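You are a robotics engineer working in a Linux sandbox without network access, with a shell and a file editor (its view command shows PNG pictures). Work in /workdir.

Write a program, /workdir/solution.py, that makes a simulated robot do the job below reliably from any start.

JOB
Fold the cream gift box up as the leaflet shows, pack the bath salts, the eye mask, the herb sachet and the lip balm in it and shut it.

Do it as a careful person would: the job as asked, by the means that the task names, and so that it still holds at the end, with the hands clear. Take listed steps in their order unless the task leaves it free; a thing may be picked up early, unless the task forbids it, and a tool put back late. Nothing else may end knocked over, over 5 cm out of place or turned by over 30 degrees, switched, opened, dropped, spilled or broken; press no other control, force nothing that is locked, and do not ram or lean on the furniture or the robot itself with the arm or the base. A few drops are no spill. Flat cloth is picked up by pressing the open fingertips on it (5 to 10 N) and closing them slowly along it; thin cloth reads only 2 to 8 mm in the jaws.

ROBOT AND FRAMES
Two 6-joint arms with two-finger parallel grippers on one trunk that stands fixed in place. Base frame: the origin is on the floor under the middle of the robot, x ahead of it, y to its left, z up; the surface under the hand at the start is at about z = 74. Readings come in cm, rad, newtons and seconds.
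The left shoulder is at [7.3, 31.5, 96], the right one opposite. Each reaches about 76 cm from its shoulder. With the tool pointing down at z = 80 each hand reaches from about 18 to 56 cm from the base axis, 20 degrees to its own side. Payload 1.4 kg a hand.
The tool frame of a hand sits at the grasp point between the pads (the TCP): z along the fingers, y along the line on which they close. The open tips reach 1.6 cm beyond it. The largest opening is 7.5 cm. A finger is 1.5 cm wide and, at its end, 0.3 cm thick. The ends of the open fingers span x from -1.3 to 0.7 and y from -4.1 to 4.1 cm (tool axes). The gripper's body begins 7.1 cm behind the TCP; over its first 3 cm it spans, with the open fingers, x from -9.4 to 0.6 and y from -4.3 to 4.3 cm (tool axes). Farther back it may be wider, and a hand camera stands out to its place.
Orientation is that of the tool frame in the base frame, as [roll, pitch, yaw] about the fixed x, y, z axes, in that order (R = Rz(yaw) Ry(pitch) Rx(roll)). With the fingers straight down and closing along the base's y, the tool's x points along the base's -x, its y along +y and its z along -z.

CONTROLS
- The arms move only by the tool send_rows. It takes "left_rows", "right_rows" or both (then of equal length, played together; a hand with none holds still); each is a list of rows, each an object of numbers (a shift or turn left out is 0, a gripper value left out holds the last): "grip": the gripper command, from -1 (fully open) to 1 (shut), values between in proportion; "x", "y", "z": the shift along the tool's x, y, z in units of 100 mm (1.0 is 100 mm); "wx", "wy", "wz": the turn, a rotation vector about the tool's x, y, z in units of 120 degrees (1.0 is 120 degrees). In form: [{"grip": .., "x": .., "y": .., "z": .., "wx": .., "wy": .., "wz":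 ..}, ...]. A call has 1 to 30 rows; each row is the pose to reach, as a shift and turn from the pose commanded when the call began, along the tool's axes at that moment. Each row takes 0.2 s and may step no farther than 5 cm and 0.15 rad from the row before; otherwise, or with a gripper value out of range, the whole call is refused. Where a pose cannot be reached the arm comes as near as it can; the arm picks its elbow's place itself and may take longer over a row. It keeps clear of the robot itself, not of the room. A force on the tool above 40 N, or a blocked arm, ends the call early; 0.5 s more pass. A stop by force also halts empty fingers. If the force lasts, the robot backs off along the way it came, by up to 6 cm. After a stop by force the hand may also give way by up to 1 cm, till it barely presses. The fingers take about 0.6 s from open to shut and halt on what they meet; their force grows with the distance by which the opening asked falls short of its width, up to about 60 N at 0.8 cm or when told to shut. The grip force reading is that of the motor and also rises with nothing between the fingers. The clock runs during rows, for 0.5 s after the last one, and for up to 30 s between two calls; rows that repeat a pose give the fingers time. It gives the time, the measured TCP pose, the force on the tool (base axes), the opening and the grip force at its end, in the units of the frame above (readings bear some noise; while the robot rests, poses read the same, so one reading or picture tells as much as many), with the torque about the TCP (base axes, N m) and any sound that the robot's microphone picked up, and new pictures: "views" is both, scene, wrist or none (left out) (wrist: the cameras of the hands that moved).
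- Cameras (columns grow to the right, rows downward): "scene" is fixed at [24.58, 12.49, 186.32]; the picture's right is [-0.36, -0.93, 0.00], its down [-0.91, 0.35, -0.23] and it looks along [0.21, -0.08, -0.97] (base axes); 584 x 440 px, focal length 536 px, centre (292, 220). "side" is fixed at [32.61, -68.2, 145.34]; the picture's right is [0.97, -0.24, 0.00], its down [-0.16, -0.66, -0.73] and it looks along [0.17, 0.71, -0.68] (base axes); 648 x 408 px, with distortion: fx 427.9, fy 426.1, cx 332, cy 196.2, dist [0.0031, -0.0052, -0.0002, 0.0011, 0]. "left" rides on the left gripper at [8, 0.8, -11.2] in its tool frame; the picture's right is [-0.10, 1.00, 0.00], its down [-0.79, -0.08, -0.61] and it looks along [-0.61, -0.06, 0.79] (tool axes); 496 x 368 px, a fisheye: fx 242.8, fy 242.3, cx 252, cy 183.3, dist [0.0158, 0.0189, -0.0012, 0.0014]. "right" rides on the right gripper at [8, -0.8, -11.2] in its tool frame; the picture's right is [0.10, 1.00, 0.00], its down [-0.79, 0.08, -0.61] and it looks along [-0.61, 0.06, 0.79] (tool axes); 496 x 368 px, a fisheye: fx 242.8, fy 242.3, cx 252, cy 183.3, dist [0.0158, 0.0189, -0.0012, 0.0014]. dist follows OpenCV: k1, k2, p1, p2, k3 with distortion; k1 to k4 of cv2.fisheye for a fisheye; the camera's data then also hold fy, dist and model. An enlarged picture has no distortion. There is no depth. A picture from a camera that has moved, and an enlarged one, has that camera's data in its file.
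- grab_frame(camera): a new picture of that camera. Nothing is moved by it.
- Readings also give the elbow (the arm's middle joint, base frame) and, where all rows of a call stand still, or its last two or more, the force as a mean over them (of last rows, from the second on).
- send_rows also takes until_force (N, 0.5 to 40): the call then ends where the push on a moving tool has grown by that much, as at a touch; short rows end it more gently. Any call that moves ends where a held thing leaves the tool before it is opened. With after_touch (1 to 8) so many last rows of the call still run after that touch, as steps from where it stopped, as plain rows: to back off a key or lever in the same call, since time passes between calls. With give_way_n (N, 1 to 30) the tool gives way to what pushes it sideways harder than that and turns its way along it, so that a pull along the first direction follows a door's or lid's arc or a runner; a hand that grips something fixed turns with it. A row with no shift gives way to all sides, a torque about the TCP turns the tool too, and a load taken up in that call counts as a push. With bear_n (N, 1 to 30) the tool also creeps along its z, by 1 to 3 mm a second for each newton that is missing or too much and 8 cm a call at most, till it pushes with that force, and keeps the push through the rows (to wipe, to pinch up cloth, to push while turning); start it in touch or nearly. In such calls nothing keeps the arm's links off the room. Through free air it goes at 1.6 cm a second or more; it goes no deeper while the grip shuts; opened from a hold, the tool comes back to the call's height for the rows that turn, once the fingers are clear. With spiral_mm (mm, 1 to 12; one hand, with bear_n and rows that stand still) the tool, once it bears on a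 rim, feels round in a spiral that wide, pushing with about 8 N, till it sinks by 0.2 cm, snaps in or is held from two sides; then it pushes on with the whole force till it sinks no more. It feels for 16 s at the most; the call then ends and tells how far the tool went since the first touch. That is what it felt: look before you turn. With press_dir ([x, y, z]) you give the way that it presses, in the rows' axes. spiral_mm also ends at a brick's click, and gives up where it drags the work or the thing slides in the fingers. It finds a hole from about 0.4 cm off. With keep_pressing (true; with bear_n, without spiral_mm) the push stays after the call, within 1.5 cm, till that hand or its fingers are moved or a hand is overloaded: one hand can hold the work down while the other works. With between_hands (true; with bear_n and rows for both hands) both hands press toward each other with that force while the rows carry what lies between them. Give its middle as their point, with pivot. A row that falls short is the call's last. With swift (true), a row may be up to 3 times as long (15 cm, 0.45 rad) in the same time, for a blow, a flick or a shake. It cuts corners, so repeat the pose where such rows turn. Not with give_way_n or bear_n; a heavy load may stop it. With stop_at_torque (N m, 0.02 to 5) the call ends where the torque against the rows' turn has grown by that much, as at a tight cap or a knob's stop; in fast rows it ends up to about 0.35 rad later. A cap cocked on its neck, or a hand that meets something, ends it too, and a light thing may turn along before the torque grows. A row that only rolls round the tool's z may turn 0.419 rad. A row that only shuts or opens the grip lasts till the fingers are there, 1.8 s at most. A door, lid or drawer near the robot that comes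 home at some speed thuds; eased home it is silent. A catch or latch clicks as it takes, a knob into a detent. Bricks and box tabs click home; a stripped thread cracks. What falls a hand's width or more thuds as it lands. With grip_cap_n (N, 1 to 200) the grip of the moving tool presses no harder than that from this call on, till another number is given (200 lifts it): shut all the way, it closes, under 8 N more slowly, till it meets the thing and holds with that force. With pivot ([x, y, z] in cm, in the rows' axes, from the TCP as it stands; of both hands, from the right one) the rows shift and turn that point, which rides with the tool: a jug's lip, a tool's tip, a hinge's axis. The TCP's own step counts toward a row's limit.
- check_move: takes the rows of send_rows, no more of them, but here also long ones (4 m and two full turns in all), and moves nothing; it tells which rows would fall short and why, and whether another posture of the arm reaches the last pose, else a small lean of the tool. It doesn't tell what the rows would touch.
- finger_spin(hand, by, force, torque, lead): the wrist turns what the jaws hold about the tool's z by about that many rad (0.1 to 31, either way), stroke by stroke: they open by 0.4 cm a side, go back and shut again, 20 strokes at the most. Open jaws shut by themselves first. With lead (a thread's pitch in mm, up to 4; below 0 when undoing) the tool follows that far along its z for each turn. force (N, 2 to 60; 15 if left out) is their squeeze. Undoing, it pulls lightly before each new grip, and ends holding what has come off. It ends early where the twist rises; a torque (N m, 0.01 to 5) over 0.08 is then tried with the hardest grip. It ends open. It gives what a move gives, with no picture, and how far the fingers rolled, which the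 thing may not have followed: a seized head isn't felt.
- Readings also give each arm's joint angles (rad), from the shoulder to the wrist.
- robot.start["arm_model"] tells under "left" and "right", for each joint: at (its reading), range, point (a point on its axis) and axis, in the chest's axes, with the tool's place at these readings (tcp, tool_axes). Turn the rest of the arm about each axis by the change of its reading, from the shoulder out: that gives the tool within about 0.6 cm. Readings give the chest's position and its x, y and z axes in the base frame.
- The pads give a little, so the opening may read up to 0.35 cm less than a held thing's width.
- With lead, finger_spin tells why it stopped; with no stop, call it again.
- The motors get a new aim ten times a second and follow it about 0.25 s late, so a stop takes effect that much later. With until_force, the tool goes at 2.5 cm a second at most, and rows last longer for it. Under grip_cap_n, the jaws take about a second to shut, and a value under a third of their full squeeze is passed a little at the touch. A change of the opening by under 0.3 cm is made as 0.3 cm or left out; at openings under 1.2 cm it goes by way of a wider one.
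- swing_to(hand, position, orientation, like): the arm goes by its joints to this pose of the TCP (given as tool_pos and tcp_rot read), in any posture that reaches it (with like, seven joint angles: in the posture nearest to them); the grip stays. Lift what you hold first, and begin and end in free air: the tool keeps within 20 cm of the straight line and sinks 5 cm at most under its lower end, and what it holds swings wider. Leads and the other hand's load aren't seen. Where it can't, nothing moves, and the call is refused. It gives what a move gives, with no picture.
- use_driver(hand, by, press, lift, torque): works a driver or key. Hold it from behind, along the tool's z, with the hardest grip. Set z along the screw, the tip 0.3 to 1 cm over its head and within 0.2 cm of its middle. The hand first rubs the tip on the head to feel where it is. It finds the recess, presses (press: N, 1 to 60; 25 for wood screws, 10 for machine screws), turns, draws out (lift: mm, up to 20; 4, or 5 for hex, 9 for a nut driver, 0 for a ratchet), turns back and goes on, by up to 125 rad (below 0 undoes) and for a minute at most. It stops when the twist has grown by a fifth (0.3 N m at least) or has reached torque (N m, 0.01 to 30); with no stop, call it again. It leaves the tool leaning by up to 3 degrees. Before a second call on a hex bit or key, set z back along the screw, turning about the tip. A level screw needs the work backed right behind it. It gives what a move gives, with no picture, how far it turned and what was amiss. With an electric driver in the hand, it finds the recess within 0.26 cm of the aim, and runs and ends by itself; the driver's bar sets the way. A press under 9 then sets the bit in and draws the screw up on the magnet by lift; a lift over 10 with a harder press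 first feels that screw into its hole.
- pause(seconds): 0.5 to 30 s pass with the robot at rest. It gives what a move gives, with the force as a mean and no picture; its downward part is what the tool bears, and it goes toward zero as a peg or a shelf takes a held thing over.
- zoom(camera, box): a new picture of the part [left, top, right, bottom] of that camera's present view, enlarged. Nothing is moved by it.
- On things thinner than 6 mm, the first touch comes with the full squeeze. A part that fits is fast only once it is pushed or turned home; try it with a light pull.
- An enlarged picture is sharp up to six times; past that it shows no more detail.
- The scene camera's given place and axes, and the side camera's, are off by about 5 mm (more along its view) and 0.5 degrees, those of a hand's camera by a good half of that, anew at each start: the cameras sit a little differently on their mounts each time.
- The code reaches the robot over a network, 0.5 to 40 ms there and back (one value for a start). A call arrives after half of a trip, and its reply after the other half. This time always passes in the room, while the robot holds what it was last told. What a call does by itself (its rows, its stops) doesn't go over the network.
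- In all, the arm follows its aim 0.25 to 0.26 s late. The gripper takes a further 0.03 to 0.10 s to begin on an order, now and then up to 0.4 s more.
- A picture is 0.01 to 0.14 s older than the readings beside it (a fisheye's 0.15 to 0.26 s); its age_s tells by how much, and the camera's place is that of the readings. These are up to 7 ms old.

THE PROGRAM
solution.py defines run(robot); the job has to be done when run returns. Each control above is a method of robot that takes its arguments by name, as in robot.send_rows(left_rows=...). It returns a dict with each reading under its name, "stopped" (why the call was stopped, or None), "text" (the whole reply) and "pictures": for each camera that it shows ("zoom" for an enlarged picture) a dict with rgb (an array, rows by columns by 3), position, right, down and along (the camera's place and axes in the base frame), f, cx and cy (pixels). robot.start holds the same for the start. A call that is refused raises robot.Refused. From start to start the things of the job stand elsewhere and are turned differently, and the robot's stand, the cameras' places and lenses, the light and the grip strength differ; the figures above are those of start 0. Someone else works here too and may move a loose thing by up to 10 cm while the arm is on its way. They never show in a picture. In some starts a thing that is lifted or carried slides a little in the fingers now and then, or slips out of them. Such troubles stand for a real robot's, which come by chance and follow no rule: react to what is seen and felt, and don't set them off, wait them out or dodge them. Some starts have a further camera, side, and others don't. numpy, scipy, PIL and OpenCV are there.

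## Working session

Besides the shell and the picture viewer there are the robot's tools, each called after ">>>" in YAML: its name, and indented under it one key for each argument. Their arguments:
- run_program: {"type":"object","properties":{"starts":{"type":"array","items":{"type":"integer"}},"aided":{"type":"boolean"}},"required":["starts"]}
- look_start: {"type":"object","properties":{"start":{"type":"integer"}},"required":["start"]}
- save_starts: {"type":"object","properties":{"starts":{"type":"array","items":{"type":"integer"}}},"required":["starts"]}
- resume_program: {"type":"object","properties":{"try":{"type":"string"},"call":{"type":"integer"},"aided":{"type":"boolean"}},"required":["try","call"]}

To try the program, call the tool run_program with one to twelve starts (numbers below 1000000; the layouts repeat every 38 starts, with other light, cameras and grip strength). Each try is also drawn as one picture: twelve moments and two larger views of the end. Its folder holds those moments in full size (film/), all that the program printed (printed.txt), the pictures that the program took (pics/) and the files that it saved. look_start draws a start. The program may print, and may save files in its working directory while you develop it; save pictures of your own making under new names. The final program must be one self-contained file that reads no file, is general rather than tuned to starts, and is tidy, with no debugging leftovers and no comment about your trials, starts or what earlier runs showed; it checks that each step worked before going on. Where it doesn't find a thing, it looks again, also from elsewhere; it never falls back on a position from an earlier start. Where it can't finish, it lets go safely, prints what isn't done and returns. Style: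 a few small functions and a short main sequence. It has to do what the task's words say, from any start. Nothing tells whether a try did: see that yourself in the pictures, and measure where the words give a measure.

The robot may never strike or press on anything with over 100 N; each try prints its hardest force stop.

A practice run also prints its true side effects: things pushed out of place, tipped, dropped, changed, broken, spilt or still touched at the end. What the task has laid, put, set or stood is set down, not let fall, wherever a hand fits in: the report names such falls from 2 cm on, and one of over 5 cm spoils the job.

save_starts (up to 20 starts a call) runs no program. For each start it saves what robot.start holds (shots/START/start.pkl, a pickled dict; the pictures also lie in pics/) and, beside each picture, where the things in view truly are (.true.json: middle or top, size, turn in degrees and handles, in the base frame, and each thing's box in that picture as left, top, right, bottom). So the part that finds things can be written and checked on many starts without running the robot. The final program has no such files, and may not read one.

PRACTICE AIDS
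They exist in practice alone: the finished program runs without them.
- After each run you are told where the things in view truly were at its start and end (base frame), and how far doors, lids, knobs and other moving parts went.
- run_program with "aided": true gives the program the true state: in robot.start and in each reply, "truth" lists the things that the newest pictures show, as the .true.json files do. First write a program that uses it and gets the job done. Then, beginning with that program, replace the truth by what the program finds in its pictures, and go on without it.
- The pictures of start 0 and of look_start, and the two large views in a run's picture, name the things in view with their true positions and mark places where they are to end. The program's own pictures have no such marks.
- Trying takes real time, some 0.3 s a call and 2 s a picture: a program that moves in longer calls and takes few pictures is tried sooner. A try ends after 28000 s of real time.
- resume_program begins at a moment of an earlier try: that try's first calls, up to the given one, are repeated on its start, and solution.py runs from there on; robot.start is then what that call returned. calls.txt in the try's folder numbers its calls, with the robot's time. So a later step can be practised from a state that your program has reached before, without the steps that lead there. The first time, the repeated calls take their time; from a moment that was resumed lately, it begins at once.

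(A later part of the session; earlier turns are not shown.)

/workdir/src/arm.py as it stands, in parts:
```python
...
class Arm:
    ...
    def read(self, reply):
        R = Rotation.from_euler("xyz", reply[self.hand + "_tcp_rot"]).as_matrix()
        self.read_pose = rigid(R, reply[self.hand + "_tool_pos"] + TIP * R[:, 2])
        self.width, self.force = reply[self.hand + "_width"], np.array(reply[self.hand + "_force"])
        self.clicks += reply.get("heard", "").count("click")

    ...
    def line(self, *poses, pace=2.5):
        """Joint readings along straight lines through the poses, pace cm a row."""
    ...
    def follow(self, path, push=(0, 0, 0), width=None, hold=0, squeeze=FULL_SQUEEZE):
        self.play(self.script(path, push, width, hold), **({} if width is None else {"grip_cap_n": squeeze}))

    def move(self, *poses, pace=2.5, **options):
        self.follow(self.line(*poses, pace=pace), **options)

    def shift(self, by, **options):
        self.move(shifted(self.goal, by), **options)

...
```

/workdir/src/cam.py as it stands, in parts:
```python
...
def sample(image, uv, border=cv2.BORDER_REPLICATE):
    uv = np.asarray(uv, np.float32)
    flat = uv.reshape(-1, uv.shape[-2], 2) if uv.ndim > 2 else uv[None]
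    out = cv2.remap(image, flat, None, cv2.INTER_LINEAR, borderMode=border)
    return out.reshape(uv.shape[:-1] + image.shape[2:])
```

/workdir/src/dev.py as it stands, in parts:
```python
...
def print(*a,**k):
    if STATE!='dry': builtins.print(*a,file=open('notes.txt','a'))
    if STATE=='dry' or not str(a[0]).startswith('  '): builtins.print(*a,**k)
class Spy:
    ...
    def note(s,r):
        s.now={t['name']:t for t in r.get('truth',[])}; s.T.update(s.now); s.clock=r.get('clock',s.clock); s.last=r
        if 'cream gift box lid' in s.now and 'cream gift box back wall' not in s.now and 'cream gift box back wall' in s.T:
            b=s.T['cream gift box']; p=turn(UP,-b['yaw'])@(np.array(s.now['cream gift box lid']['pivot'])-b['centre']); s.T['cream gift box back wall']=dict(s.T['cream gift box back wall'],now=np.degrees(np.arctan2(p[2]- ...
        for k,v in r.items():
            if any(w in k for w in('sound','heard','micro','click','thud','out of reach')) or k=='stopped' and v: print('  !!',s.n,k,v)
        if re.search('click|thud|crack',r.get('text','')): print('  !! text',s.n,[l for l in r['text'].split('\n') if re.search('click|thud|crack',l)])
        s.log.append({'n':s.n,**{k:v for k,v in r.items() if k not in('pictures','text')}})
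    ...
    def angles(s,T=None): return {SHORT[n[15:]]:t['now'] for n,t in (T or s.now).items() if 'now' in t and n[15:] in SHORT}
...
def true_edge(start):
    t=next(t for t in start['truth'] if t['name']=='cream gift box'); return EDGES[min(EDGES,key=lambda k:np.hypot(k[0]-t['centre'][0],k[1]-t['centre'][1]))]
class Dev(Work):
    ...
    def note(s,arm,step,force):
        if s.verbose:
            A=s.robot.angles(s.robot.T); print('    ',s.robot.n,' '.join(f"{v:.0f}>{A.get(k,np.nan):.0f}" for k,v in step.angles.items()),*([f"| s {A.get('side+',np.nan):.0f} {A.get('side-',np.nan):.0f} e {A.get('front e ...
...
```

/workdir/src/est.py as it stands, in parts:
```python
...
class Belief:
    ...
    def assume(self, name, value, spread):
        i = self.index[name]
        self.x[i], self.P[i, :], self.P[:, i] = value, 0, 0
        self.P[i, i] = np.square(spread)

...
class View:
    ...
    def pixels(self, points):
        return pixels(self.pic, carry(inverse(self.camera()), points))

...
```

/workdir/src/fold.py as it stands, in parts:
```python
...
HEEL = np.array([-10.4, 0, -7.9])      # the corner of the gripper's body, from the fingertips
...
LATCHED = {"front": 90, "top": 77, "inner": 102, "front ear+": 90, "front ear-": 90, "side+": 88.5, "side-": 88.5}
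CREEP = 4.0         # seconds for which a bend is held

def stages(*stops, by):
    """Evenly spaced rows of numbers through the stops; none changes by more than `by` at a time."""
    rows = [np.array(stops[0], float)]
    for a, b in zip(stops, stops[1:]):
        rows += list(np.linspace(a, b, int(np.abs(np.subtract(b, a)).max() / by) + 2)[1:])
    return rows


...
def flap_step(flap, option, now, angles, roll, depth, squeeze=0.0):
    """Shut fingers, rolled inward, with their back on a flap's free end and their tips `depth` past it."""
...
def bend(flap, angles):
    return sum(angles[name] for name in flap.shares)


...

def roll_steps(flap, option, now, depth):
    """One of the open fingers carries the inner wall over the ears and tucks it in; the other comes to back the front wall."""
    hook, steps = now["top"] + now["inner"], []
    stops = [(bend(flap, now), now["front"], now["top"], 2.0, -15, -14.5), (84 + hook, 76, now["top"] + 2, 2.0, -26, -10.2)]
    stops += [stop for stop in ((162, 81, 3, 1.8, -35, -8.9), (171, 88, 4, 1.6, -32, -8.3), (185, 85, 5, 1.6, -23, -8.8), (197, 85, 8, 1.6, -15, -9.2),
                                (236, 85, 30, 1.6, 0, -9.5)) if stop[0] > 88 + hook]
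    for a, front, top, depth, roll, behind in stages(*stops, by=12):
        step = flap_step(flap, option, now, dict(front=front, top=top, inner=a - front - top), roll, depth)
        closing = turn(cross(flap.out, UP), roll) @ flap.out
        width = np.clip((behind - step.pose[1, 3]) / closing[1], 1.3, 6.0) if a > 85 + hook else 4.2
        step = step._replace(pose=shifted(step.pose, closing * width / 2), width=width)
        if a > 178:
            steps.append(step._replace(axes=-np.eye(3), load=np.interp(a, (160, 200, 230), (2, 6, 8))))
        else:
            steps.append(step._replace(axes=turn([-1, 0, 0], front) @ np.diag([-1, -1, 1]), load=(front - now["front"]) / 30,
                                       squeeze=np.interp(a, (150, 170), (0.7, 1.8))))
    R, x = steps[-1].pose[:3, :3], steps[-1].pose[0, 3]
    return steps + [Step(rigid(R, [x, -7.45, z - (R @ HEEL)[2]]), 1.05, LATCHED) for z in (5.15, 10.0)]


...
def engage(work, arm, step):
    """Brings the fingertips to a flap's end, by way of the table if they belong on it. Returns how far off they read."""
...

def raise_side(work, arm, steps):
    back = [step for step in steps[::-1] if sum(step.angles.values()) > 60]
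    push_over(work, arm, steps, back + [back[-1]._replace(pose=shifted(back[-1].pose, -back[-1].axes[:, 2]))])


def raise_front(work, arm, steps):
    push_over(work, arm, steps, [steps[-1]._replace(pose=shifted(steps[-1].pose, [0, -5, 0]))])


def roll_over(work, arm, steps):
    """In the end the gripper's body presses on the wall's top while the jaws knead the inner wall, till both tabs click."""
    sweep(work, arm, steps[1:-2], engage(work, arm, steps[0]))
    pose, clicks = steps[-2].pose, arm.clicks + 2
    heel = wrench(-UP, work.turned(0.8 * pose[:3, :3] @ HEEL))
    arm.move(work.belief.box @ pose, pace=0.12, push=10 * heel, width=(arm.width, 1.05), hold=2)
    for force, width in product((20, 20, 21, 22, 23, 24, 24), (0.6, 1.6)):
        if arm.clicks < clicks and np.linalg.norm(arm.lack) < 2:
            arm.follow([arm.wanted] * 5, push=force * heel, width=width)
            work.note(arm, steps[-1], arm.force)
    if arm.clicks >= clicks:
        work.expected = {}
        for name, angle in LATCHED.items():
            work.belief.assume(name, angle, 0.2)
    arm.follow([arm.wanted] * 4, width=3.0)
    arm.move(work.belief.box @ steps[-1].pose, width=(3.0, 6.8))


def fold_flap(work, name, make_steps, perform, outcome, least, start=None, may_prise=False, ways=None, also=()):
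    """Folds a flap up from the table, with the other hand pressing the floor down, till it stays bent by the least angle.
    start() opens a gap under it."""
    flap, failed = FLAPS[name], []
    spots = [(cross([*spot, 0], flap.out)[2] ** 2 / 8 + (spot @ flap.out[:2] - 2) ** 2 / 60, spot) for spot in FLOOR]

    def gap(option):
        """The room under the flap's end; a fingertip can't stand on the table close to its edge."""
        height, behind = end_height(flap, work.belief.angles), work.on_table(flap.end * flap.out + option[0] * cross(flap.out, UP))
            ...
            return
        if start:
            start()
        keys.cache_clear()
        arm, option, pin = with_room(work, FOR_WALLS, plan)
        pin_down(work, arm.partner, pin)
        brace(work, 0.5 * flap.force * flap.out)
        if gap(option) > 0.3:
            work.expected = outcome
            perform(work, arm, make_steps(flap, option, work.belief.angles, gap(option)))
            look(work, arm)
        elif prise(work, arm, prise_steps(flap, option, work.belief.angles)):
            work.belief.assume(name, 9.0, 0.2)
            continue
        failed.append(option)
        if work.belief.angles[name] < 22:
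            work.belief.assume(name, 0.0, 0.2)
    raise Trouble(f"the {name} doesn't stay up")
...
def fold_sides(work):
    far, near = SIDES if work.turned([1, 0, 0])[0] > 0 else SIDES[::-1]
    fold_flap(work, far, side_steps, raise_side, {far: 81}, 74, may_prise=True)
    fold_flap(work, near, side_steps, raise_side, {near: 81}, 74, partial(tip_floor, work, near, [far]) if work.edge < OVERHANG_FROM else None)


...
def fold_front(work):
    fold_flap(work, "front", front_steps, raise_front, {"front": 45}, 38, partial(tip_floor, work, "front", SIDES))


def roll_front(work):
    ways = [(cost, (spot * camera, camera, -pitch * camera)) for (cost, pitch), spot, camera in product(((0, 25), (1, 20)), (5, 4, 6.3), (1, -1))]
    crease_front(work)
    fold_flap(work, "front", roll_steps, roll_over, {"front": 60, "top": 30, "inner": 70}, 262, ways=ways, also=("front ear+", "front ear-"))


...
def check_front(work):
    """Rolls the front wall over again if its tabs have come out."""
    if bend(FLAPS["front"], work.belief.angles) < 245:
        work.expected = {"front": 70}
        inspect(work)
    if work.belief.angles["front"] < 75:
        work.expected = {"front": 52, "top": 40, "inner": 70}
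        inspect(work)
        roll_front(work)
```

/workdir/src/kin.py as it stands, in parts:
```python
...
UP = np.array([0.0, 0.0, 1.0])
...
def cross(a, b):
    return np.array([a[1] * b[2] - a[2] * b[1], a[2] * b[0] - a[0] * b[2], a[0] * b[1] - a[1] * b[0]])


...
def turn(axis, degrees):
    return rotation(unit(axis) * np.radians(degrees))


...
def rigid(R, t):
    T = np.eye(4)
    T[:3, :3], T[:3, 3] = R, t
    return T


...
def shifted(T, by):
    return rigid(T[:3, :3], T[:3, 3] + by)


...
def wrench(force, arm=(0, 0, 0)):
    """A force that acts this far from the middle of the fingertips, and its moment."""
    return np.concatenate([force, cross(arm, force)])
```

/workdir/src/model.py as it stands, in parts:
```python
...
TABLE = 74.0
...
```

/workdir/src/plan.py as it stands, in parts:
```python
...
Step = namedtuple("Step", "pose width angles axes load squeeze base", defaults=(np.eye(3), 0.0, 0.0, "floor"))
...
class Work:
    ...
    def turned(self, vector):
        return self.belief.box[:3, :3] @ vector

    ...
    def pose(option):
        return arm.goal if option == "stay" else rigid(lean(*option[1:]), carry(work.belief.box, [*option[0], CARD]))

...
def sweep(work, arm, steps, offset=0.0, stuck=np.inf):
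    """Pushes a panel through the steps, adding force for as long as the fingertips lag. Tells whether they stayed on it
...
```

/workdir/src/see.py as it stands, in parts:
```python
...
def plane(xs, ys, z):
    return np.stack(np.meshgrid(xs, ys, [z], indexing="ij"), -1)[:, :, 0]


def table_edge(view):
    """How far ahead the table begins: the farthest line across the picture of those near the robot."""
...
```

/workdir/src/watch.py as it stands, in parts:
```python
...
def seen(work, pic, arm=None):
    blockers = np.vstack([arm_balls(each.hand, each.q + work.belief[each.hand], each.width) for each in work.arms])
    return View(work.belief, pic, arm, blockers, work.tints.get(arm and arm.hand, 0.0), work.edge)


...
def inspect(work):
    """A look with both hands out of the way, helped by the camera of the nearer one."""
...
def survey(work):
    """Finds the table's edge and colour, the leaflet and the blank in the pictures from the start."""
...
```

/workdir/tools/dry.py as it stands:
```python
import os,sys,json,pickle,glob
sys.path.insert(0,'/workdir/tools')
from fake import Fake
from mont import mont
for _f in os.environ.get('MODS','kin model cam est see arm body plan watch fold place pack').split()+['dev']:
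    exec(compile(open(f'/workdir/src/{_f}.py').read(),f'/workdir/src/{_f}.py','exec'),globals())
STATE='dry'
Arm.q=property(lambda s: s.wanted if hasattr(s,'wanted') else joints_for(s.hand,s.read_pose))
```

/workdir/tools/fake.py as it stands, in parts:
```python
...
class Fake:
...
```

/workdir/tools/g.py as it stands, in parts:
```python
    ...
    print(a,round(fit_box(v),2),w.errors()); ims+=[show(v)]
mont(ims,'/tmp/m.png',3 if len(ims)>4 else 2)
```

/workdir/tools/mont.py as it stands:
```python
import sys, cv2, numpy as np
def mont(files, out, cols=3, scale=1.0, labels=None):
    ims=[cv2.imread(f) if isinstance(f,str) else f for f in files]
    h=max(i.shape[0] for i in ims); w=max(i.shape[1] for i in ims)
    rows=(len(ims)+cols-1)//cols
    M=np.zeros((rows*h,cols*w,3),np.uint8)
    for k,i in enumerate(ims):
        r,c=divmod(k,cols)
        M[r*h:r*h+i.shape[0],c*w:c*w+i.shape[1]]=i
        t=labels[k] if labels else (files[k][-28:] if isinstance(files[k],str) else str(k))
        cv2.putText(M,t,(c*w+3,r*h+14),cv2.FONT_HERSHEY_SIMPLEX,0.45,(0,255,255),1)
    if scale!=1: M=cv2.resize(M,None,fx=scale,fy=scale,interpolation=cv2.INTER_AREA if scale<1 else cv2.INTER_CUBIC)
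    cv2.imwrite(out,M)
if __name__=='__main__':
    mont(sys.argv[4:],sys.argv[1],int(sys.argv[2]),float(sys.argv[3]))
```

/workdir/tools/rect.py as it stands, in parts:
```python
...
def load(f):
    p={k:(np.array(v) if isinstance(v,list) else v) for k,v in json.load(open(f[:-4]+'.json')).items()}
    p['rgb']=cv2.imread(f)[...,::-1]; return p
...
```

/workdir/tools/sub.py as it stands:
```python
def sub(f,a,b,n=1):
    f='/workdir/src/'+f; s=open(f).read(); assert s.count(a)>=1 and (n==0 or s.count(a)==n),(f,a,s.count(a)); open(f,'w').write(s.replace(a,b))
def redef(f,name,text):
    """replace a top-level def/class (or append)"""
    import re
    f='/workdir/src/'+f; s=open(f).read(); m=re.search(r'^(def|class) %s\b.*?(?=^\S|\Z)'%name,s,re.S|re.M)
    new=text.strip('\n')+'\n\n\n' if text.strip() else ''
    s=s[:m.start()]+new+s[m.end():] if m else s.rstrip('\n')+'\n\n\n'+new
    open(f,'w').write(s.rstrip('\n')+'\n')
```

```bash
cd /workdir; cat > /tmp/e.py <<'E'
exec(open('/workdir/tools/sub.py').read())
redef('fold.py','roll_steps','''def roll_steps(flap, option, now, depth):
    """One of the open fingers leads the inner wall high over the ears and tucks it in; the other stands the front wall up and backs it."""
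    start, steps = min(bend(flap, now), 150), []
    stops = ((start, now["front"], 2, 2.0, np.interp(start, (105, 150), (-15, -58)), 4.8),
             (150, min(72, now["front"] + max(134 - start, 0)), 3, 1.8, -58, 4.8), (153, 74, 3, 1.8, -57, 4.0),
             (162, 85, 3, 1.8, -47, 4.0), (174, 85, 4, 1.6, -35, 3.6), (197, 85, 8, 1.6, -15, 3.6), (236, 85, 30, 1.6, 0, 3.6))
    for a, front, top, depth, roll, width in stages(*stops, by=12):
        step = flap_step(flap, option, now, dict(front=front, top=top, inner=a - front - top), roll, depth)
        step = step._replace(pose=shifted(step.pose, turn(cross(flap.out, UP), roll) @ flap.out * width / 2), width=width)
        if a > 178:
            steps.append(step._replace(axes=-np.eye(3), load=np.interp(a, (160, 200, 230), (2, 6, 8))))
        else:
            steps.append(step._replace(axes=turn([-1, 0, 0], front) @ np.diag([-1, -1, 1]), load=min((front - now["front"]) / 18, 3.0),
                                       squeeze=np.interp(a, (160, 175), (0.3, 1.8))))
    R, x = steps[-1].pose[:3, :3], steps[-1].pose[0, 3]
    return steps + [Step(rigid(R, [x, -7.45, z - (R @ HEEL)[2]]), 1.05, LATCHED) for z in (5.15, 10.0)]
''')
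redef('fold.py','roll_over','''def latch(work, arm, pose):
    """The gripper's body presses on the wall's top while the jaws knead the inner wall. Tells whether both tabs clicked."""
    heel, clicks = wrench(-UP, work.turned(0.8 * pose[:3, :3] @ HEEL)), arm.clicks + 2
    arm.move(work.belief.box @ pose, pace=0.12, push=10 * heel, width=(arm.width, 1.05), hold=2)
    work.expected = dict(UNLATCHED)
    for force, width in product((20, 20, 22, 23, 24, 25, 26, 27, 28, 29), (0.6, 1.6)):
        if arm.clicks < clicks and np.linalg.norm(arm.lack) < 2:
            aside = work.turned([0, 1, 0])
            arm.shift(-(arm.lack @ aside) * aside * (width > 1 and force < 23), push=force * heel, width=width, hold=4)
            work.note(arm, Step(pose, 0, LATCHED), arm.force)
    return arm.clicks >= clicks


def roll_over(work, arm, steps):
    work.expected = {"front": 48, "top": 0.7 * work.belief.angles["top"], "inner": 70}
    latched = sweep(work, arm, steps[1:-2], engage(work, arm, steps[0]), stuck=1.9) and latch(work, arm, steps[-2].pose)
    arm.follow([arm.wanted] * 4, width=max(3.0, arm.width))
    arm.move(work.belief.box @ steps[-1].pose, width=(arm.width, 6.8))
    if not latched:
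        return inspect(work)
    work.expected = {}
    for name, angle in LATCHED.items():
        work.belief.assume(name, angle, 0.2)
''')
sub('fold.py','CREEP = 4.0 ','UNLATCHED = {"front": 52, "top": 40, "inner": 72}\nCREEP = 4.0 ')
sub('fold.py','work.expected = {"front": 52, "top": 40, "inner": 70}','work.expected = dict(UNLATCHED)')
sub('fold.py','roll_over, {"front": 60, "top": 30, "inner": 70}, 262','roll_over, 262')
sub('fold.py','make_steps, perform, outcome, least,','make_steps, perform, least,')
sub('fold.py','            work.expected = outcome\n','')
sub('fold.py','def raise_side(work, arm, steps):\n','def raise_side(work, arm, steps):\n    work.expected = dict.fromkeys(steps[0].angles, 81)\n')
sub('fold.py','def raise_front(work, arm, steps):\n','def raise_front(work, arm, steps):\n    work.expected = {"front": 45}\n')
sub('fold.py','raise_side, {far: 81}, 74','raise_side, 74')
sub('fold.py','raise_side, {near: 81}, 74','raise_side, 74')
sub('fold.py','raise_front, {"front": 45}, 38','raise_front, 38')
E
python3 /tmp/e.py; for s in 62 69; do echo "#$s"; grep -vE "^    |locate|gift" runs/092_start$s/notes.txt | cut -c1-150 | tail -32; done
```

```text
#62
== survey 0 t=0
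  == real 1 cpu 2 [54.91 19.72 -1.48] off 1.3 44.7 -149.5  | 
== ready 29 t=54
  == real 64 cpu 11 [55.73 21.95  0.74] off 2.1 47.0 -147.3  | 
Taking it up again: the hands find no room for it
TROUBLE the left arm finds no clear way
== trouble 33 t=69
  == real 129 cpu 40 [56.56 21.72  0.47] off 3.0 46.7 -147.5 bE+=110(0) s+=109(0) wing+=104(0) b=94(-0) flap=128(0) inner=8(-0) wing-=77(0) s-=80(-0) 
#69
== survey 0 t=0
  == real 3 cpu 2 [ 51.06 -18.09  38.09] off -1.4 -0.2 -0.9  | 
== ready 29 t=49
  == real 57 cpu 8 [ 51.89 -18.64  38.08] off -0.6 -0.7 -0.9  | 
  plan 2.2 at [ 43.   -12.    38.08] left (-3, -1, -24) pin [-3.  0.] [-0.36  0.09  0.93] [0.2 1.  0. ] 3.3s
  look 42 expected  | off -0.8 -0.6 -0.2 
  slid True [ 43.   -12.    74.    38.08] [ 44.48 -13.24  74.02  35.78]
  plan 2.7 at [ 44.48 -13.24  35.78] left (-3, -1, -33) pin [-3.  0.] [-0.37  0.08  0.93] [0.2 1.  0. ] 3.8s
  plan 2.4 at [ 44.58 -13.32  35.86] left (-3, -1, -33) pin stay 0.7s
  plan 2.5 at [ 44.65 -13.28  35.87] left (-3, -1, -33) pin stay 0.8s
  look 114 expected s+=81 | off -0.8 -0.6 -1.0 s+=83(83)
Taking it up again: the hands find no room for it
  look 130 expected  | off -0.7 -0.7 -0.1 
Taking it up again: the hands find no room for it
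  look 136 expected  | off -0.7 -0.7 -0.1 
Taking it up again: the hands find no room for it
  look 142 expected  | off -0.7 -0.7 -0.1 
TROUBLE the hands find no room for it
== trouble 142 t=241
  == real 374 cpu 55 [ 44.69 -13.27  35.93] off -0.7 -0.7 -0.1  | bE+=-1 s+=83 fE+=-1
```

```bash
cd /workdir; cat src/est.py | sed -n 60,250p; ls runs/092_start62/ runs/092_start62/pics | head -20
```

```text
        self.x = before + step
        return P

    def learn(self, predict, names, seen, noise):
        base, J = self.slopes(predict, names)
        spread = np.sqrt(((J @ self.P) * J).sum(1))
        self.P = self.fuse(self.x.copy(), J, seen - base, np.full(len(J), noise), spread)

    @property
    def box(self):
        return placed(self["box"])

    @property
    def angles(self):
        return dict(zip(CREASES, self["creases"]))


CREAM = (0.335, 0.015)


class View:
    """A picture together with the way its camera's true pose follows from the belief."""

    def __init__(self, belief, pic, arm, blockers, tint, edge):
        self.belief, self.pic, self.arm, self.blockers = belief, pic, arm, blockers
        self.name, self.support = arm.hand if arm else "scene", np.zeros(len(CREASES))
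        self.q = arm.q if arm else None
        self.mount = inverse(arm.read_pose) @ camera_pose(pic) if arm else camera_pose(pic)
        self.unknowns = [self.name + " camera", "sway"] + ([self.name] if arm else [])
        rgb = cv2.GaussianBlur(pic["rgb"].astype(np.float32), (0, 0), 0.7)
        self.light = rgb.mean(2)
        self.chroma = (np.log(rgb + 6) @ [[1, -0.5], [0, 1], [-1, -0.5]] - tint).astype(np.float32)
        self.slope = np.dstack(np.gradient(np.log(self.light + 20))[::-1])
        self.table = self.coloured((0, 0), (0.07, 0.05))
        self.cream = self.coloured(CREAM, (0.1, 0.07))
        (ahead, _, up), (x, _, z) = np.moveaxis(rays(pic) @ self.camera()[:3, :3].T, 2, 0), self.camera()[:3, 3]
        self.over_table = ((up < 0) & (ahead * (z - TABLE) > (x - edge) * up)).astype(np.float32)
        self.card = (self.cream - self.table) * self.over_table

    def coloured(self, chroma, tolerance):
        """For each pixel, from 0 to 1, whether it has this warmth and greenness, counted from the table's."""
        off = np.linalg.norm((self.chroma - chroma) / tolerance, axis=2)
        return (np.clip(4 - 3.5 * off, 0, 1) * (self.light > 40)).astype(np.float32)

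    def on_hand(self):
        return self.mount @ nudge(self.belief[self.name + " camera"])

    def camera(self):
        if not self.arm:
            return self.on_hand() @ nudge(self.belief["sway"] * [1, 1, 6, 0, 0, 0.7])
        return self.arm.true_pose(self.q) @ nudge(self.belief["sway"]) @ self.on_hand()

    def pixels(self, points):
        return pixels(self.pic, carry(inverse(self.camera()), points))

    def at(self, image, points):
        """An image's values where these points fall; 0 outside the picture."""
        return sample(image, self.pixels(points), cv2.BORDER_CONSTANT)

    def scale(self, points):
        """Pixels to the cm."""
        return self.pic["f"] / np.linalg.norm(points - self.camera()[:3, 3], axis=-1)

    def shows(self, points):
        """Which points lie in the picture, with no arm in front of them."""
        camera, size = self.camera(), np.array(self.light.shape[::-1])
        local, balls = carry(inverse(camera), points), carry(inverse(camera), self.blockers[:, :3])
        far, uv = np.linalg.norm(local, axis=1)[:, None], pixels(self.pic, local)
        along = np.clip(local / far @ balls.T, 0, far)
        past = np.sqrt(np.maximum((balls ** 2).sum(1) - 2 * along * (local / far @ balls.T) + along ** 2, 0))
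        hidden = (past < 1.15 * self.blockers[:, 3] + 0.2) & (np.linalg.norm(balls, axis=1) > self.blockers[:, 3] + 3)
        return ~hidden.any(1) & np.all((uv > 6) & (uv < size - 6), 1) & (local[:, 2] > 0.4 * far[:, 0])


def outline_samples():
    """Points along the panels' edges in the flat blank: panel number, place and outward direction."""
    found = []
    for k, (_, _, _, outline) in enumerate(PANELS.values()):
        corners = np.array(outline, float)
        sign = np.sign(cv2.contourArea(corners.astype(np.float32), True))
        for a, b in zip(corners, np.roll(corners, -1, 0)):
            along = unit(b - a)
            for s in np.arange(0.3, np.linalg.norm(b - a) - 0.2, 0.5):
                found.append([k, *(a + s * along), CARD / 2, sign * along[1], -sign * along[0], 0])
    found = np.array(found)
    return found[:, 0].astype(int), found[:, 1:4], found[:, 4:]


EDGE_PANEL, EDGE_POINT, EDGE_OUT = outline_samples()
EDGE_WORTH = 0.25       # neighbouring points err alike, so each counts for less


def panel_poses(belief):
    return belief.box @ np.array(list(folded(belief.angles).values()))


def place_points(poses, points):
    return np.einsum("nij,nj->ni", poses[:, :3, :3], points) + poses[:, :3, 3]


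def first_hits(poses, eye, points):
    """For rays from the eye through the points, where each first meets a panel (1 is at the point)."""
    local = (np.vstack([eye, points]) - poses[:, None, :3, 3]) @ poses[:, :3, :3]
    start, ray = local[:, :1], local[:, 1:] - local[:, :1]
    t = (np.reshape([0.02, CARD - 0.02], (2, 1, 1)) - start[..., 2]) / (ray[..., 2] + 1e-9)
    cell = np.clip((start[..., :2] + t[..., None] * ray[..., :2] + 35) * 10, 0, 699).astype(int)
    hit = PANEL_MASKS[np.arange(len(poses))[:, None], cell[..., 1], cell[..., 0]] & (t > 0)
    return np.where(hit, t, np.inf).min((0, 1))


PANEL_MASKS = np.array([cv2.fillPoly(np.zeros((700, 700), np.uint8), [((np.array(o) + 35) * 160 - 8).astype(np.int32)], 1, shift=4)
                        for _, _, _, o in PANELS.values()])


def outlines(view):
    """The edge points that show against the table: panel, place in the blank, and outward direction in the picture."""
    poses, eye = panel_poses(view.belief), view.camera()[:3, 3]
    T = poses[EDGE_PANEL]
    middle = place_points(T, EDGE_POINT)
    local_eye = np.einsum("nji,nj->ni", T[:, :3, :3], eye - middle)
    far_face = -np.sign(local_eye[:, 2]) * np.sign((local_eye * EDGE_OUT).sum(1))
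    points = EDGE_POINT + far_face[:, None] * UP * CARD / 2
    along = np.cross(UP, EDGE_OUT)
    across = np.cross(along, local_eye)
    across *= (np.sign((across * EDGE_OUT).sum(1)) / np.linalg.norm(across, axis=1))[:, None]
    uv = view.pixels(place_points(T, points))
    tangent = view.pixels(place_points(T, points + 0.05 * along)) - uv
    normal = tangent[:, ::-1] * [1, -1] / (np.linalg.norm(tangent, axis=1)[:, None] + 1e-9)
    normal *= np.sign((normal * (view.pixels(place_points(T, points + 0.05 * across)) - uv)).sum(1))[:, None]
    clear = np.all([np.isinf(first_hits(poses, eye, place_points(T, points + gap * across))) for gap in (0.2, 0.7)], 0)
    keep = clear & view.shows(middle) & (sample(view.over_table, uv + 4 * normal) > 0.5)
    return EDGE_PANEL[keep], points[keep], normal[keep]


def nearest_edges(view, uv, normal, reach):
    """How far out along each normal the card ends in the picture, whether it does, and whether it is too dark to tell."""
    s = np.arange(-reach.max() - 3, reach.max() + 3.01, 0.5)
    line = uv[:, None] + normal[:, None] * s[None, :, None]
    warmth = np.mean([sample(view.chroma, line + aside * normal[:, None, ::-1] * [1, -1])[..., 0] for aside in (-2, 0, 2)], 0)
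    warmth, light = np.clip(warmth, 0.02, 0.3), sample(view.light, line)
    drop = (warmth[:, :-4] - warmth[:, 4:]) * (np.minimum(light[:, :-4], light[:, 4:]) > 42)
    k = (drop * (np.abs(s[2:-2]) <= reach[:, None]))[:, 1:-1].argmax(1) + 1
    a, b, c = (drop[np.arange(len(k)), k + d] for d in (-1, 0, 1))
    return s[2:-2][k] + 0.25 * np.clip((a - c) / (a - 2 * b + c - 1e-9), -1, 1), b > 0.08, sample(view.light, uv) < 60


def fit_box(view):
    """Brings the belief in line with the box's outline in a picture. Returns the share of it that was found, and notes
    how well each panel is borne out."""
    belief = view.belief
    belief.assume("sway", 0, SPREAD["sway"])
    before = belief.x.copy()
    for most in (45, 25, 14, 8, 4, 3):
        panel, points, normal = outlines(view)
        if len(panel) < 10:
            return 0.0
        uv, J = belief.slopes(lambda: view.pixels(place_points(panel_poses(belief)[panel], points)),
                              view.unknowns + ["box", "creases"])
        J = np.einsum("ni,nij->nj", normal, J)
        reach = np.clip(2.5 * np.sqrt(((J @ belief.P) * J).sum(1)), 3, most)
        miss, found, dark = nearest_edges(view, uv, normal, reach)
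        P = belief.fuse(before, J[found], miss[found], np.ones(found.sum()), reach[found] / 4, EDGE_WORTH)
    belief.P, found = P, found & (np.abs(miss) < 2)
    view.support = np.bincount(panel, np.where(found, 3, dark - 1), len(PANELS))[1:]
    return found.sum() / ((found | ~dark).sum() + 2)


def fit_fingertips(view):
    """Learns where the hand camera sits from the dark fingertips against the card."""
    half = view.arm.width / 2 + 0.17
    tips = np.array([[0.6, y, 0.03] for y in ((-half, half) if half > 2 else (0.0,))])

    def predict():
        return pixels(view.pic, carry(inverse(view.on_hand()), tips)).ravel()

    seen = []
    for u, v in predict().reshape(-1, 2):
        grid = np.stack(np.meshgrid(u + np.arange(-18, 18, 0.25), v + np.arange(-18, 30, 0.25)), -1)
        patch = sample(view.light, grid)
        dark = patch < np.mean(np.percentile(patch, [5, 70]))
        count, labels = cv2.connectedComponents(dark.astype(np.uint8))
        rows, columns = np.nonzero(labels == np.argmax(np.bincount(labels[-1], dark[-1], count)))
        if np.percentile(patch, 70) < 2 * np.percentile(patch, 5) or not 8 < rows.min() < 150:
            return False
        top = rows < rows.min() + 8
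        seen += [grid[rows[top], columns[top], 0].mean(), grid[rows.min(), 0, 1]]
    view.belief.learn(predict, [view.name + " camera"], np.array(seen), 0.5)
    return True
runs/092_start62/:
calls.txt
film
film.png
log.pkl
notes.txt
pics
printed.txt
solution.py

runs/092_start62/pics:
000_left.json
000_left.png
000_right.json
000_right.png
000_scene.json
000_scene.png
000_side.json
000_side.png
007_left.json
```

>>> save_starts:
  starts: [62,100,138,176,214,252,290,328]

```text
shots/62: start.pkl, pics/000_scene.true.json, pics/000_right.true.json, pics/000_left.true.json, pics/000_side.true.json
shots/100: start.pkl, pics/000_scene.true.json, pics/000_right.true.json, pics/000_left.true.json, pics/000_side.true.json
shots/138: start.pkl, pics/000_scene.true.json, pics/000_right.true.json, pics/000_left.true.json, pics/000_side.true.json
shots/176: start.pkl, pics/000_scene.true.json, pics/000_right.true.json, pics/000_left.true.json, pics/000_side.true.json
shots/214: start.pkl, pics/000_scene.true.json, pics/000_right.true.json, pics/000_left.true.json, pics/000_side.true.json
shots/252: start.pkl, pics/000_scene.true.json, pics/000_right.true.json, pics/000_left.true.json, pics/000_side.true.json
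shots/290: start.pkl, pics/000_scene.true.json, pics/000_right.true.json, pics/000_left.true.json, pics/000_side.true.json
shots/328: start.pkl, pics/000_scene.true.json, pics/000_right.true.json, pics/000_left.true.json, pics/000_side.true.json
```

View /workdir/shots/62/pics/000_scene.png

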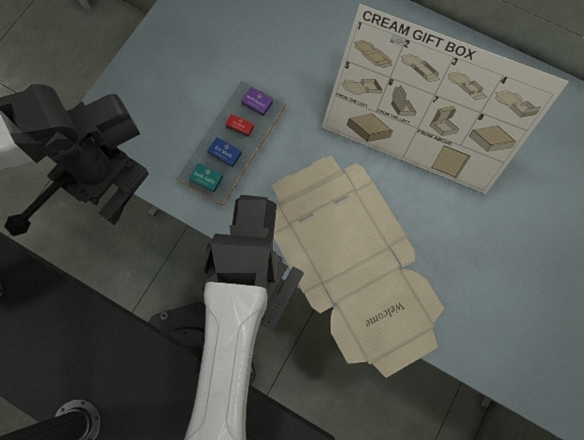

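```bash
cd /workdir; cat src/see.py
```

```text
# ---------------------------------------------------------------- reading the creases' angles

TRUST = 1.5         # how much the likely angles count against the pictures


def lineage(name):
    return [name] + lineage(PANELS[name][0]) if name else []


def covered(image, outlines_in_pixels):
    """The sum of an image over the area within the outlines."""
    mask = np.zeros(image.shape, np.uint8)
    for uv in outlines_in_pixels:
        cv2.fillPoly(mask, [np.round(np.clip(uv, -4000, 4000) * 8).astype(np.int32)], 1, shift=3)
    return cv2.mean(image, mask)[0] * cv2.countNonZero(mask)


def agreement(view, poses, moved):
    """How well a picture bears the panels out: by the card within their outline, and by the edges of the moved ones."""
    eye = view.camera()[:3, 3]
    uv = view.pixels(place_points(poses[EDGE_PANEL], EDGE_POINT))
    area = covered(view.card, [uv[EDGE_PANEL == k] for k in range(len(poses))]) / view.scale(poses[0, :3, 3]) ** 2
    T, out = np.tile(poses[EDGE_PANEL[moved]], (2, 1, 1)), np.tile(EDGE_OUT[moved], (2, 1))
    flat = np.vstack([EDGE_POINT[moved] + face * UP for face in (-CARD / 2, CARD / 2)])
    points = place_points(T, flat)
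    seen = (view.shows(points) & (first_hits(poses, eye, place_points(T, flat + 0.12 * out)) > 1)).reshape(2, -1)
    uv = view.pixels(points)
    along = (view.pixels(place_points(T, flat + 0.1 * np.cross(UP, out))) - uv) * 10
    length, slope = np.linalg.norm(along, axis=1) + 1e-6, sample(view.slope, uv)
    across = (np.abs(slope[:, 0] * along[:, 1] - slope[:, 1] * along[:, 0]) - 2 * np.abs((slope * along).sum(1))) / length
    weight = (seen / np.maximum(seen.sum(0), 1)).ravel() * length / view.scale(points)
    within = view.pixels(place_points(T, flat - 0.6 * out))
    breadth = np.abs(((within - uv) * along[:, ::-1]) @ [1, -1]) / length / view.scale(points)
    return area + weight @ (np.tanh(np.maximum(across, 0) / 0.03) - 0.25 - breadth * (1 - sample(view.cream, within)))


def climb(score, start, spread, rounds=12):
    """The best point near a start, found by drawing ever more narrowly round the best ones so far."""
    random, tried = np.random.default_rng(0), [(score(start), np.array(start))]
    shape = np.diag(np.square(spread) * np.ones(len(start)))
    for _ in range(rounds):
        tried += [(score(x), x) for x in random.multivariate_normal(tried[0][1], shape, 8 * len(start))]
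        tried.sort(key=lambda pair: -pair[0])
        shape = 0.3 * shape + np.cov([x for _, x in tried[:3 * len(start)]], rowvar=False)
    return tried[0]


def read_creases(belief, views, likely):
    """Turns these creases, in thought, from their likely angles to where the pictures agree best with them."""
    names = [name for name in CREASES if name in likely]
    expected = np.array([likely[name] for name in names], float)
    moved = np.array([bool(set(names) & set(lineage(name))) for name in PANELS])[EDGE_PANEL]

    def score(angles):
        poses = belief.box @ np.array(list(folded({**belief.angles, **dict(zip(names, angles))}).values()))
        return sum(agreement(view, poses, moved) for view in views) - TRUST * np.log1p(((angles - expected) / 6) ** 2).sum()

    alone = np.eye(len(names))
    against_next = [one - other for (name, one), (child, other) in product(zip(names, alone), repeat=2) if PANELS[child][0] == name]
    best = expected
    for way in [*alone, *against_next] * min(len(names), 2):
        best = max([best] + [angles for by in range(-120, 121, 3) if np.all(np.abs((angles := best + by * way) - 48) < 64)], key=score)
    for name, angle in zip(names, climb(score, best, 5.0, 4 * min(len(names), 3))[1]):
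        belief.assume(name, angle, 2.0)


# ---------------------------------------------------------------- finding things

LEAFLET = np.array([21.0, 9.65, 26.5])      # it stands like a tent: half its width, half its depth, its height
PAPER = (0.2, 0.0)
CORNERS = np.array(list(product((-0.5, 0.5), repeat=3)))


def plane(xs, ys, z):
    return np.stack(np.meshgrid(xs, ys, [z], indexing="ij"), -1)[:, :, 0]


def table_edge(view):
    """How far ahead the table begins: the farthest line across the picture of those near the robot."""
    xs = np.arange(10, 42, 0.2)
    picture = sample(view.pic["rgb"], view.pixels(plane(xs, np.arange(-60, 50, 0.5), TABLE))).astype(float)
    step = np.percentile(np.linalg.norm(picture[4:] - picture[:-4], axis=2), 45, axis=1)
    last = np.nonzero(step >= min(max(0.22 * step.max(), 9), step.max()))[0].max()
    return xs[2 + np.argmax(step * (np.abs(np.arange(len(step)) - last) < 6))]


def table_tint(view, edge):
    """The table's colour as this camera shows it."""
    points = plane(edge + np.arange(3, 32), np.arange(-55, 55), TABLE).reshape(-1, 3)
    chroma = view.at(view.chroma, points)[view.shows(points)]
    return np.median(chroma[np.argsort(chroma[:, 0])][len(chroma) // 10:len(chroma) * 3 // 10], 0)


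def best_place(view, image, points, weights, xs, ys, turns, z=TABLE):
    """Where a thing's weighted points show best in an image, and how well (1 at most)."""
    def score(place):
        return view.at(image, carry(placed([*place[:2], z, np.radians(place[2])]), points)) @ weights / np.abs(weights).sum()

    starts = sorted((max(product(xs, ys, [yaw]), key=score) for yaw in turns), key=score)[-3:]
    found, (x, y, yaw) = max((climb(score, start, [1.5, 1.5, 6]) for start in starts), key=lambda pair: pair[0])
    return found, np.array([x, y, z, np.radians(yaw)])


def find_box(view, xs, ys, turns):
    poses = np.array(list(folded(view.belief.angles).values()))[EDGE_PANEL[::3]]
    points = np.vstack([place_points(poses, (EDGE_POINT + out * EDGE_OUT)[::3]) for out in (-2.0, -0.5, 0.5)])
    return best_place(view, view.card, points, np.repeat([1, 1, -1], len(poses)), xs, ys, turns)[1]


def find_leaflet(view, edge):
    """The room that the leaflet takes up."""
    face = [[x, v - 1, v] for x, v in product(np.linspace(-0.96, 0.96, 14), np.linspace(0.03, 0.97, 10))]
    beside = [[x, -1.08, 0] for x in np.linspace(-1, 1, 30)] + [[x, v - 1, v] for x, v in product((-1.04, 1.04), np.linspace(0, 1, 10))]
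    _, place = best_place(view, view.coloured(PAPER, (0.06, 0.05)) - view.table, np.array(face + beside) * LEAFLET,
                          np.repeat([1, -1], [len(face), len(beside)]), edge + np.arange(39, 78, 3), range(-45, 25, 4), range(-130, -49, 10))
    balls = np.array([[x, side * (1 - v), v] for x, side, v in product(np.linspace(-1, 1, 11), (1, -1), np.linspace(0.04, 1, 7))])
    return np.pad(carry(placed(place), balls * (LEAFLET - 1.5)), ((0, 0), (0, 1)), constant_values=2.6)


def gift_image(view, name):
    """1 where a picture has a gift's colour, less for the glare on its top, and -1 for the table, the board or the card."""
    along, across = np.moveaxis(view.chroma @ turn(UP, GIFTS[name].hue)[:2, :2], 2, 0)
    own = np.clip((along - 0.11 - 2.2 * np.abs(across)) / 0.08, 0, 1)
    usual = np.percentile(np.append(view.light[view.table > 0.5], 128), 90)
    glare = np.clip(10 * (view.light / usual - 1.05), 0, 1) * (view.chroma[..., 0] < 0.17)
    return (own + (1 - own) * (0.3 * glare - (1 - glare) * view.coloured((0.17, 0.0), (0.28, 0.09)))).astype(np.float32)


def gift_fit(view, image, pose, size):
    """The number of pixels of a gift's colour within its outline at that pose, less that of the ground."""
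    return covered(image, [cv2.convexHull(view.pixels(carry(pose, CORNERS * np.subtract(size, 0.08))).astype(np.float32))])


def find_gift(view, name, ground):
    """Where a picture shows a gift, if it does. ground(x, y) is the height of what it would lie on."""
    image, size = gift_image(view, name), np.array(GIFTS[name].size)
    points = plane(np.arange(12, 84, 0.5), np.arange(-55, 60, 0.5), TABLE + 2)
    colour = cv2.blur(np.maximum(2 * view.at(image, points) - 1, 0), (9, 9))
    x, y, _ = points.reshape(-1, 3)[colour.argmax()]
    z = ground(x, y) + size[2] / 2
    whole = size[0] * size[1] * view.scale([x, y, z]) ** 2

    def score(place):
        return gift_fit(view, image, placed(place), size) / whole - 0.015 * (place[2] - z) ** 2

    share, place = max((climb(score, (x, y, z, yaw), (0.8, 0.8, 0.5 if view.arm else 0.001, 0.4), 16) for yaw in (0, 1, 2)), key=lambda pair: pair[0])
    view.area = share, colour.max()
    return place if share > 0.25 and colour.max() > 0.05 else None


def find_in_hand(view, name, held):
    """The hand's pose in the frame of the gift that it holds, which may have slid or tilted between the pads."""
    image, pose = gift_image(view, name), view.arm.pose

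    def slid(x, z, pitch):
        return held @ rigid(turn([0, 1, 0], 10 * pitch), [x, 0, z])

    def score(by):
        return gift_fit(view, image, pose @ inverse(slid(*by)), GIFTS[name].size) / view.scale(pose[:3, 3]) ** 2 - 1.5 * np.log1p(np.square(by) / 0.25).sum()

    return slid(*climb(score, np.zeros(3), 0.6)[1])
```

>>> save_starts:
  starts: [1000,1001,1002,1003,1004,1005,1006,1007,1008,1009,1010,1011,1012,1013,1014,1015,1016,1017,1018,1019]

```text
shots/1000: start.pkl, pics/000_scene.true.json, pics/000_right.true.json, pics/000_left.true.json, pics/000_side.true.json
shots/1001: start.pkl, pics/000_scene.true.json, pics/000_right.true.json, pics/000_left.true.json, pics/000_side.true.json
shots/1002: start.pkl, pics/000_scene.true.json, pics/000_right.true.json, pics/000_left.true.json, pics/000_side.true.json
shots/1003: start.pkl, pics/000_scene.true.json, pics/000_right.true.json, pics/000_left.true.json, pics/000_side.true.json
shots/1004: start.pkl, pics/000_scene.true.json, pics/000_right.true.json, pics/000_left.true.json, pics/000_side.true.json
shots/1005: start.pkl, pics/000_scene.true.json, pics/000_right.true.json, pics/000_left.true.json, pics/000_side.true.json
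shots/1006: start.pkl, pics/000_scene.true.json, pics/000_right.true.json, pics/000_left.true.json, pics/000_side.true.json
shots/1007: start.pkl, pics/000_scene.true.json, pics/000_right.true.json, pics/000_left.true.json, pics/000_side.true.json
shots/1008: start.pkl, pics/000_scene.true.json, pics/000_right.true.json, pics/000_left.true.json, pics/000_side.true.json
shots/1009: start.pkl, pics/000_scene.true.json, pics/000_right.true.json, pics/000_left.true.json, pics/000_side.true.json
shots/1010: start.pkl, pics/000_scene.true.json, pics/000_right.true.json, pics/000_left.true.json, pics/000_side.true.json
shots/1011: start.pkl, pics/000_scene.true.json, pics/000_right.true.json, pics/000_left.true.json, pics/000_side.true.json
shots/1012: start.pkl, pics/000_scene.true.json, pics/000_right.true.json, pics/000_left.true.json, pics/000_side.true.json
shots/1013: start.pkl, pics/000_scene.true.json, pics/000_right.true.json, pics/000_left.true.json, pics/000_side.true.json
shots/1014: start.pkl, pics/000_scene.true.json, pics/000_right.true.json, pics/000_left.true.json, pics/000_side.true.json
shots/1015: start.pkl, pics/000_scene.true.json, pics/000_right.true.json, pics/000_left.true.json, pics/000_side.true.json
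shots/1016: start.pkl, pics/000_scene.true.json, pics/000_right.true.json, pics/000_left.true.json, pics/000_side.true.json
shots/1017: start.pkl, pics/000_scene.true.json, pics/000_right.true.json, pics/000_left.true.json, pics/000_side.true.json
shots/1018: start.pkl, pics/000_scene.true.json, pics/000_right.true.json, pics/000_left.true.json, pics/000_side.true.json
shots/1019: start.pkl, pics/000_scene.true.json, pics/000_right.true.json, pics/000_left.true.json, pics/000_side.true.json
```

>>> save_starts:
  starts: [1020,1021,1022,1023,1024,1025,1026,1027,1028,1029,1030,1031,1032,1033,1034,1035,1036,1037,1038,1039]

```text
shots/1020: start.pkl, pics/000_scene.true.json, pics/000_right.true.json, pics/000_left.true.json, pics/000_side.true.json
shots/1021: start.pkl, pics/000_scene.true.json, pics/000_right.true.json, pics/000_left.true.json, pics/000_side.true.json
shots/1022: start.pkl, pics/000_scene.true.json, pics/000_right.true.json, pics/000_left.true.json, pics/000_side.true.json
shots/1023: start.pkl, pics/000_scene.true.json, pics/000_right.true.json, pics/000_left.true.json, pics/000_side.true.json
shots/1024: start.pkl, pics/000_scene.true.json, pics/000_right.true.json, pics/000_left.true.json, pics/000_side.true.json
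shots/1025: start.pkl, pics/000_scene.true.json, pics/000_right.true.json, pics/000_left.true.json, pics/000_side.true.json
shots/1026: start.pkl, pics/000_scene.true.json, pics/000_right.true.json, pics/000_left.true.json, pics/000_side.true.json
shots/1027: start.pkl, pics/000_scene.true.json, pics/000_right.true.json, pics/000_left.true.json, pics/000_side.true.json
shots/1028: start.pkl, pics/000_scene.true.json, pics/000_right.true.json, pics/000_left.true.json, pics/000_side.true.json
shots/1029: start.pkl, pics/000_scene.true.json, pics/000_right.true.json, pics/000_left.true.json, pics/000_side.true.json
shots/1030: start.pkl, pics/000_scene.true.json, pics/000_right.true.json, pics/000_left.true.json, pics/000_side.true.json
shots/1031: start.pkl, pics/000_scene.true.json, pics/000_right.true.json, pics/000_left.true.json, pics/000_side.true.json
shots/1032: start.pkl, pics/000_scene.true.json, pics/000_right.true.json, pics/000_left.true.json, pics/000_side.true.json
shots/1033: start.pkl, pics/000_scene.true.json, pics/000_right.true.json, pics/000_left.true.json, pics/000_side.true.json
shots/1034: start.pkl, pics/000_scene.true.json, pics/000_right.true.json, pics/000_left.true.json, pics/000_side.true.json
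shots/1035: start.pkl, pics/000_scene.true.json, pics/000_right.true.json, pics/000_left.true.json, pics/000_side.true.json
shots/1036: start.pkl, pics/000_scene.true.json, pics/000_right.true.json, pics/000_left.true.json, pics/000_side.true.json
shots/1037: start.pkl, pics/000_scene.true.json, pics/000_right.true.json, pics/000_left.true.json, pics/000_side.true.json
shots/1038: start.pkl, pics/000_scene.true.json, pics/000_right.true.json, pics/000_left.true.json, pics/000_side.true.json
shots/1039: start.pkl, pics/000_scene.true.json, pics/000_right.true.json, pics/000_left.true.json, pics/000_side.true.json
```

```bash
cd /workdir; cat tools/fake.py | head -30; cat > tools/sv.py <<'E'
"""sv.py [STARTS] : the survey on saved starts; prints the poor ones"""
exec(open('/workdir/tools/dry.py').read())
from multiprocessing import Pool
def one(s):
    T={t['name']:t for c in('scene','left','right') for t in json.load(open(f'/workdir/shots/{s}/pics/000_{c}.true.json'))['things']}
    w=Dev(Fake(int(s))); SHARES.clear()
    try: survey(w)
    except Trouble as e: return s,'TROUBLE',e
    t=T['cream gift box']; e=true_edge(dict(truth=[t])); b=w.belief['box']
    off=[w.edge-e,*(b[:2]-t['centre'][:2]),(np.degrees(b[3])-t['yaw']+180)%360-180]
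    L=next((v for k,v in T.items() if 'leaflet' in k),None); lo=np.linalg.norm(w.things[:,:2].mean(0)-L['centre'][:2]) if L else 0
    return s,np.array(off),round(lo,1),SHARES[:],np.array(list(w.tints.values())).ravel()
S=sys.argv[1:] or sorted(os.listdir('/workdir/shots'),key=int)
R=Pool(2).map(one,S)
for r in R:
    if sys.argv[1:] or len(r)<4 or np.abs(r[1]).max()>3 or r[2]>5 or min(r[3])<0.7: print(*r)
print(len(R),'least share',sorted(r[3][-1] for r in R if len(r)>3)[:8])
E
export OMP_NUM_THREADS=1 OPENBLAS_NUM_THREADS=1; time python3 tools/sv.py
```

```text
"""dry run of solution.py with an ideal robot: fake.py START"""
import sys,json,pickle,numpy as np,copy
from scipy.spatial.transform import Rotation as Ro
class Fake:
    Refused=RuntimeError
    def __init__(s,start):
        s.start=pickle.load(open(f'/workdir/shots/{start}/start.pkl','rb')); s.truth=json.load(open(f'/workdir/shots/{start}/pics/000_scene.true.json'))['things']
        s.start['truth']=s.truth; s.st={k:v for k,v in s.start.items() if k not in('pictures','text')}
    def send_rows(s,**kw):
        n=0
        for h in('left','right'):
            if h+'_rows' in kw:
                n=len(kw[h+'_rows']); assert n<=30
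                r=kw[h+'_rows'][-1]; R=Ro.from_euler('xyz',s.st[h+'_tcp_rot'])
                s.st[h+'_tool_pos']=np.array(s.st[h+'_tool_pos'])+R.apply([r['x']*10,r['y']*10,r['z']*10])
                s.st[h+'_tcp_rot']=(R*Ro.from_rotvec(np.radians(120)*np.array([r['wx'],r['wy'],r['wz']]))).as_euler('xyz')
                if 'grip' in r: s.st[h+'_width']=getattr(s,'thing',3.3) if 'grip_cap_n' in kw else (1-r['grip'])*3.75
        s.st['clock']+=.2*n+.5
        return dict(s.st,stopped=None)
    def pause(s,seconds): s.st['clock']+=seconds; return dict(s.st,stopped=None)
    def grab_frame(s,camera): return dict(s.start)
    def zoom(s,camera,box): return dict(s.st,pictures={'zoom':s.start['pictures'][camera]})
    def swing_to(s,**k): return dict(s.st,stopped=None)
62 [ -22.2     1.31   44.72 -149.48] 0 [0.16] [ 0.06  0.06  0.01  0.06 -0.09  0.04]
1003 [14.8   0.64 -0.54 -0.49] 0 [0.98] [-0.09  0.04 -0.01  0.04 -0.03  0.04]
1036 [14.8   0.53  0.05  0.4 ] 0 [0.99] [-0.15  0.03 -0.11  0.04 -0.13  0.02]
1039 [-15.    -0.35   0.43  -0.05] 0 [0.97] [-0.16  0.03 -0.16  0.04 -0.18  0.03]
86 least share [0.16, 0.77, 0.89, 0.91, 0.95, 0.96, 0.96, 0.96]
real	1m48.725s
user	3m24.525s
sys	0m5.551s
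```

```bash
cd /workdir; cat > /tmp/a.py <<'E'
exec(open('/workdir/tools/dry.py').read())
ims=[]
for s in (62,1003,1036,1039,10,8):
    w=Dev(Fake(s)); w.scene=w.robot.start['pictures']['scene']; v=seen(w,w.scene)
    xs=np.arange(70,0,-0.3); P=sample(v.pic['rgb'],v.pixels(plane(xs,np.arange(60,-70,-0.3),TABLE))).astype(np.uint8).copy()
    e=table_edge(v); cv2.line(P,(0,int((70-e)/.3)),(25,int((70-e)/.3)),(255,0,0),2); cv2.putText(P,str(s),(5,20),0,.6,(255,255,0),2); ims.append(P)
cv2.imwrite('/tmp/m.png',np.vstack([np.hstack(ims[k:k+2]) for k in (0,2,4)])[...,::-1])
E
python3 /tmp/a.py
```

```text
(no output)
```

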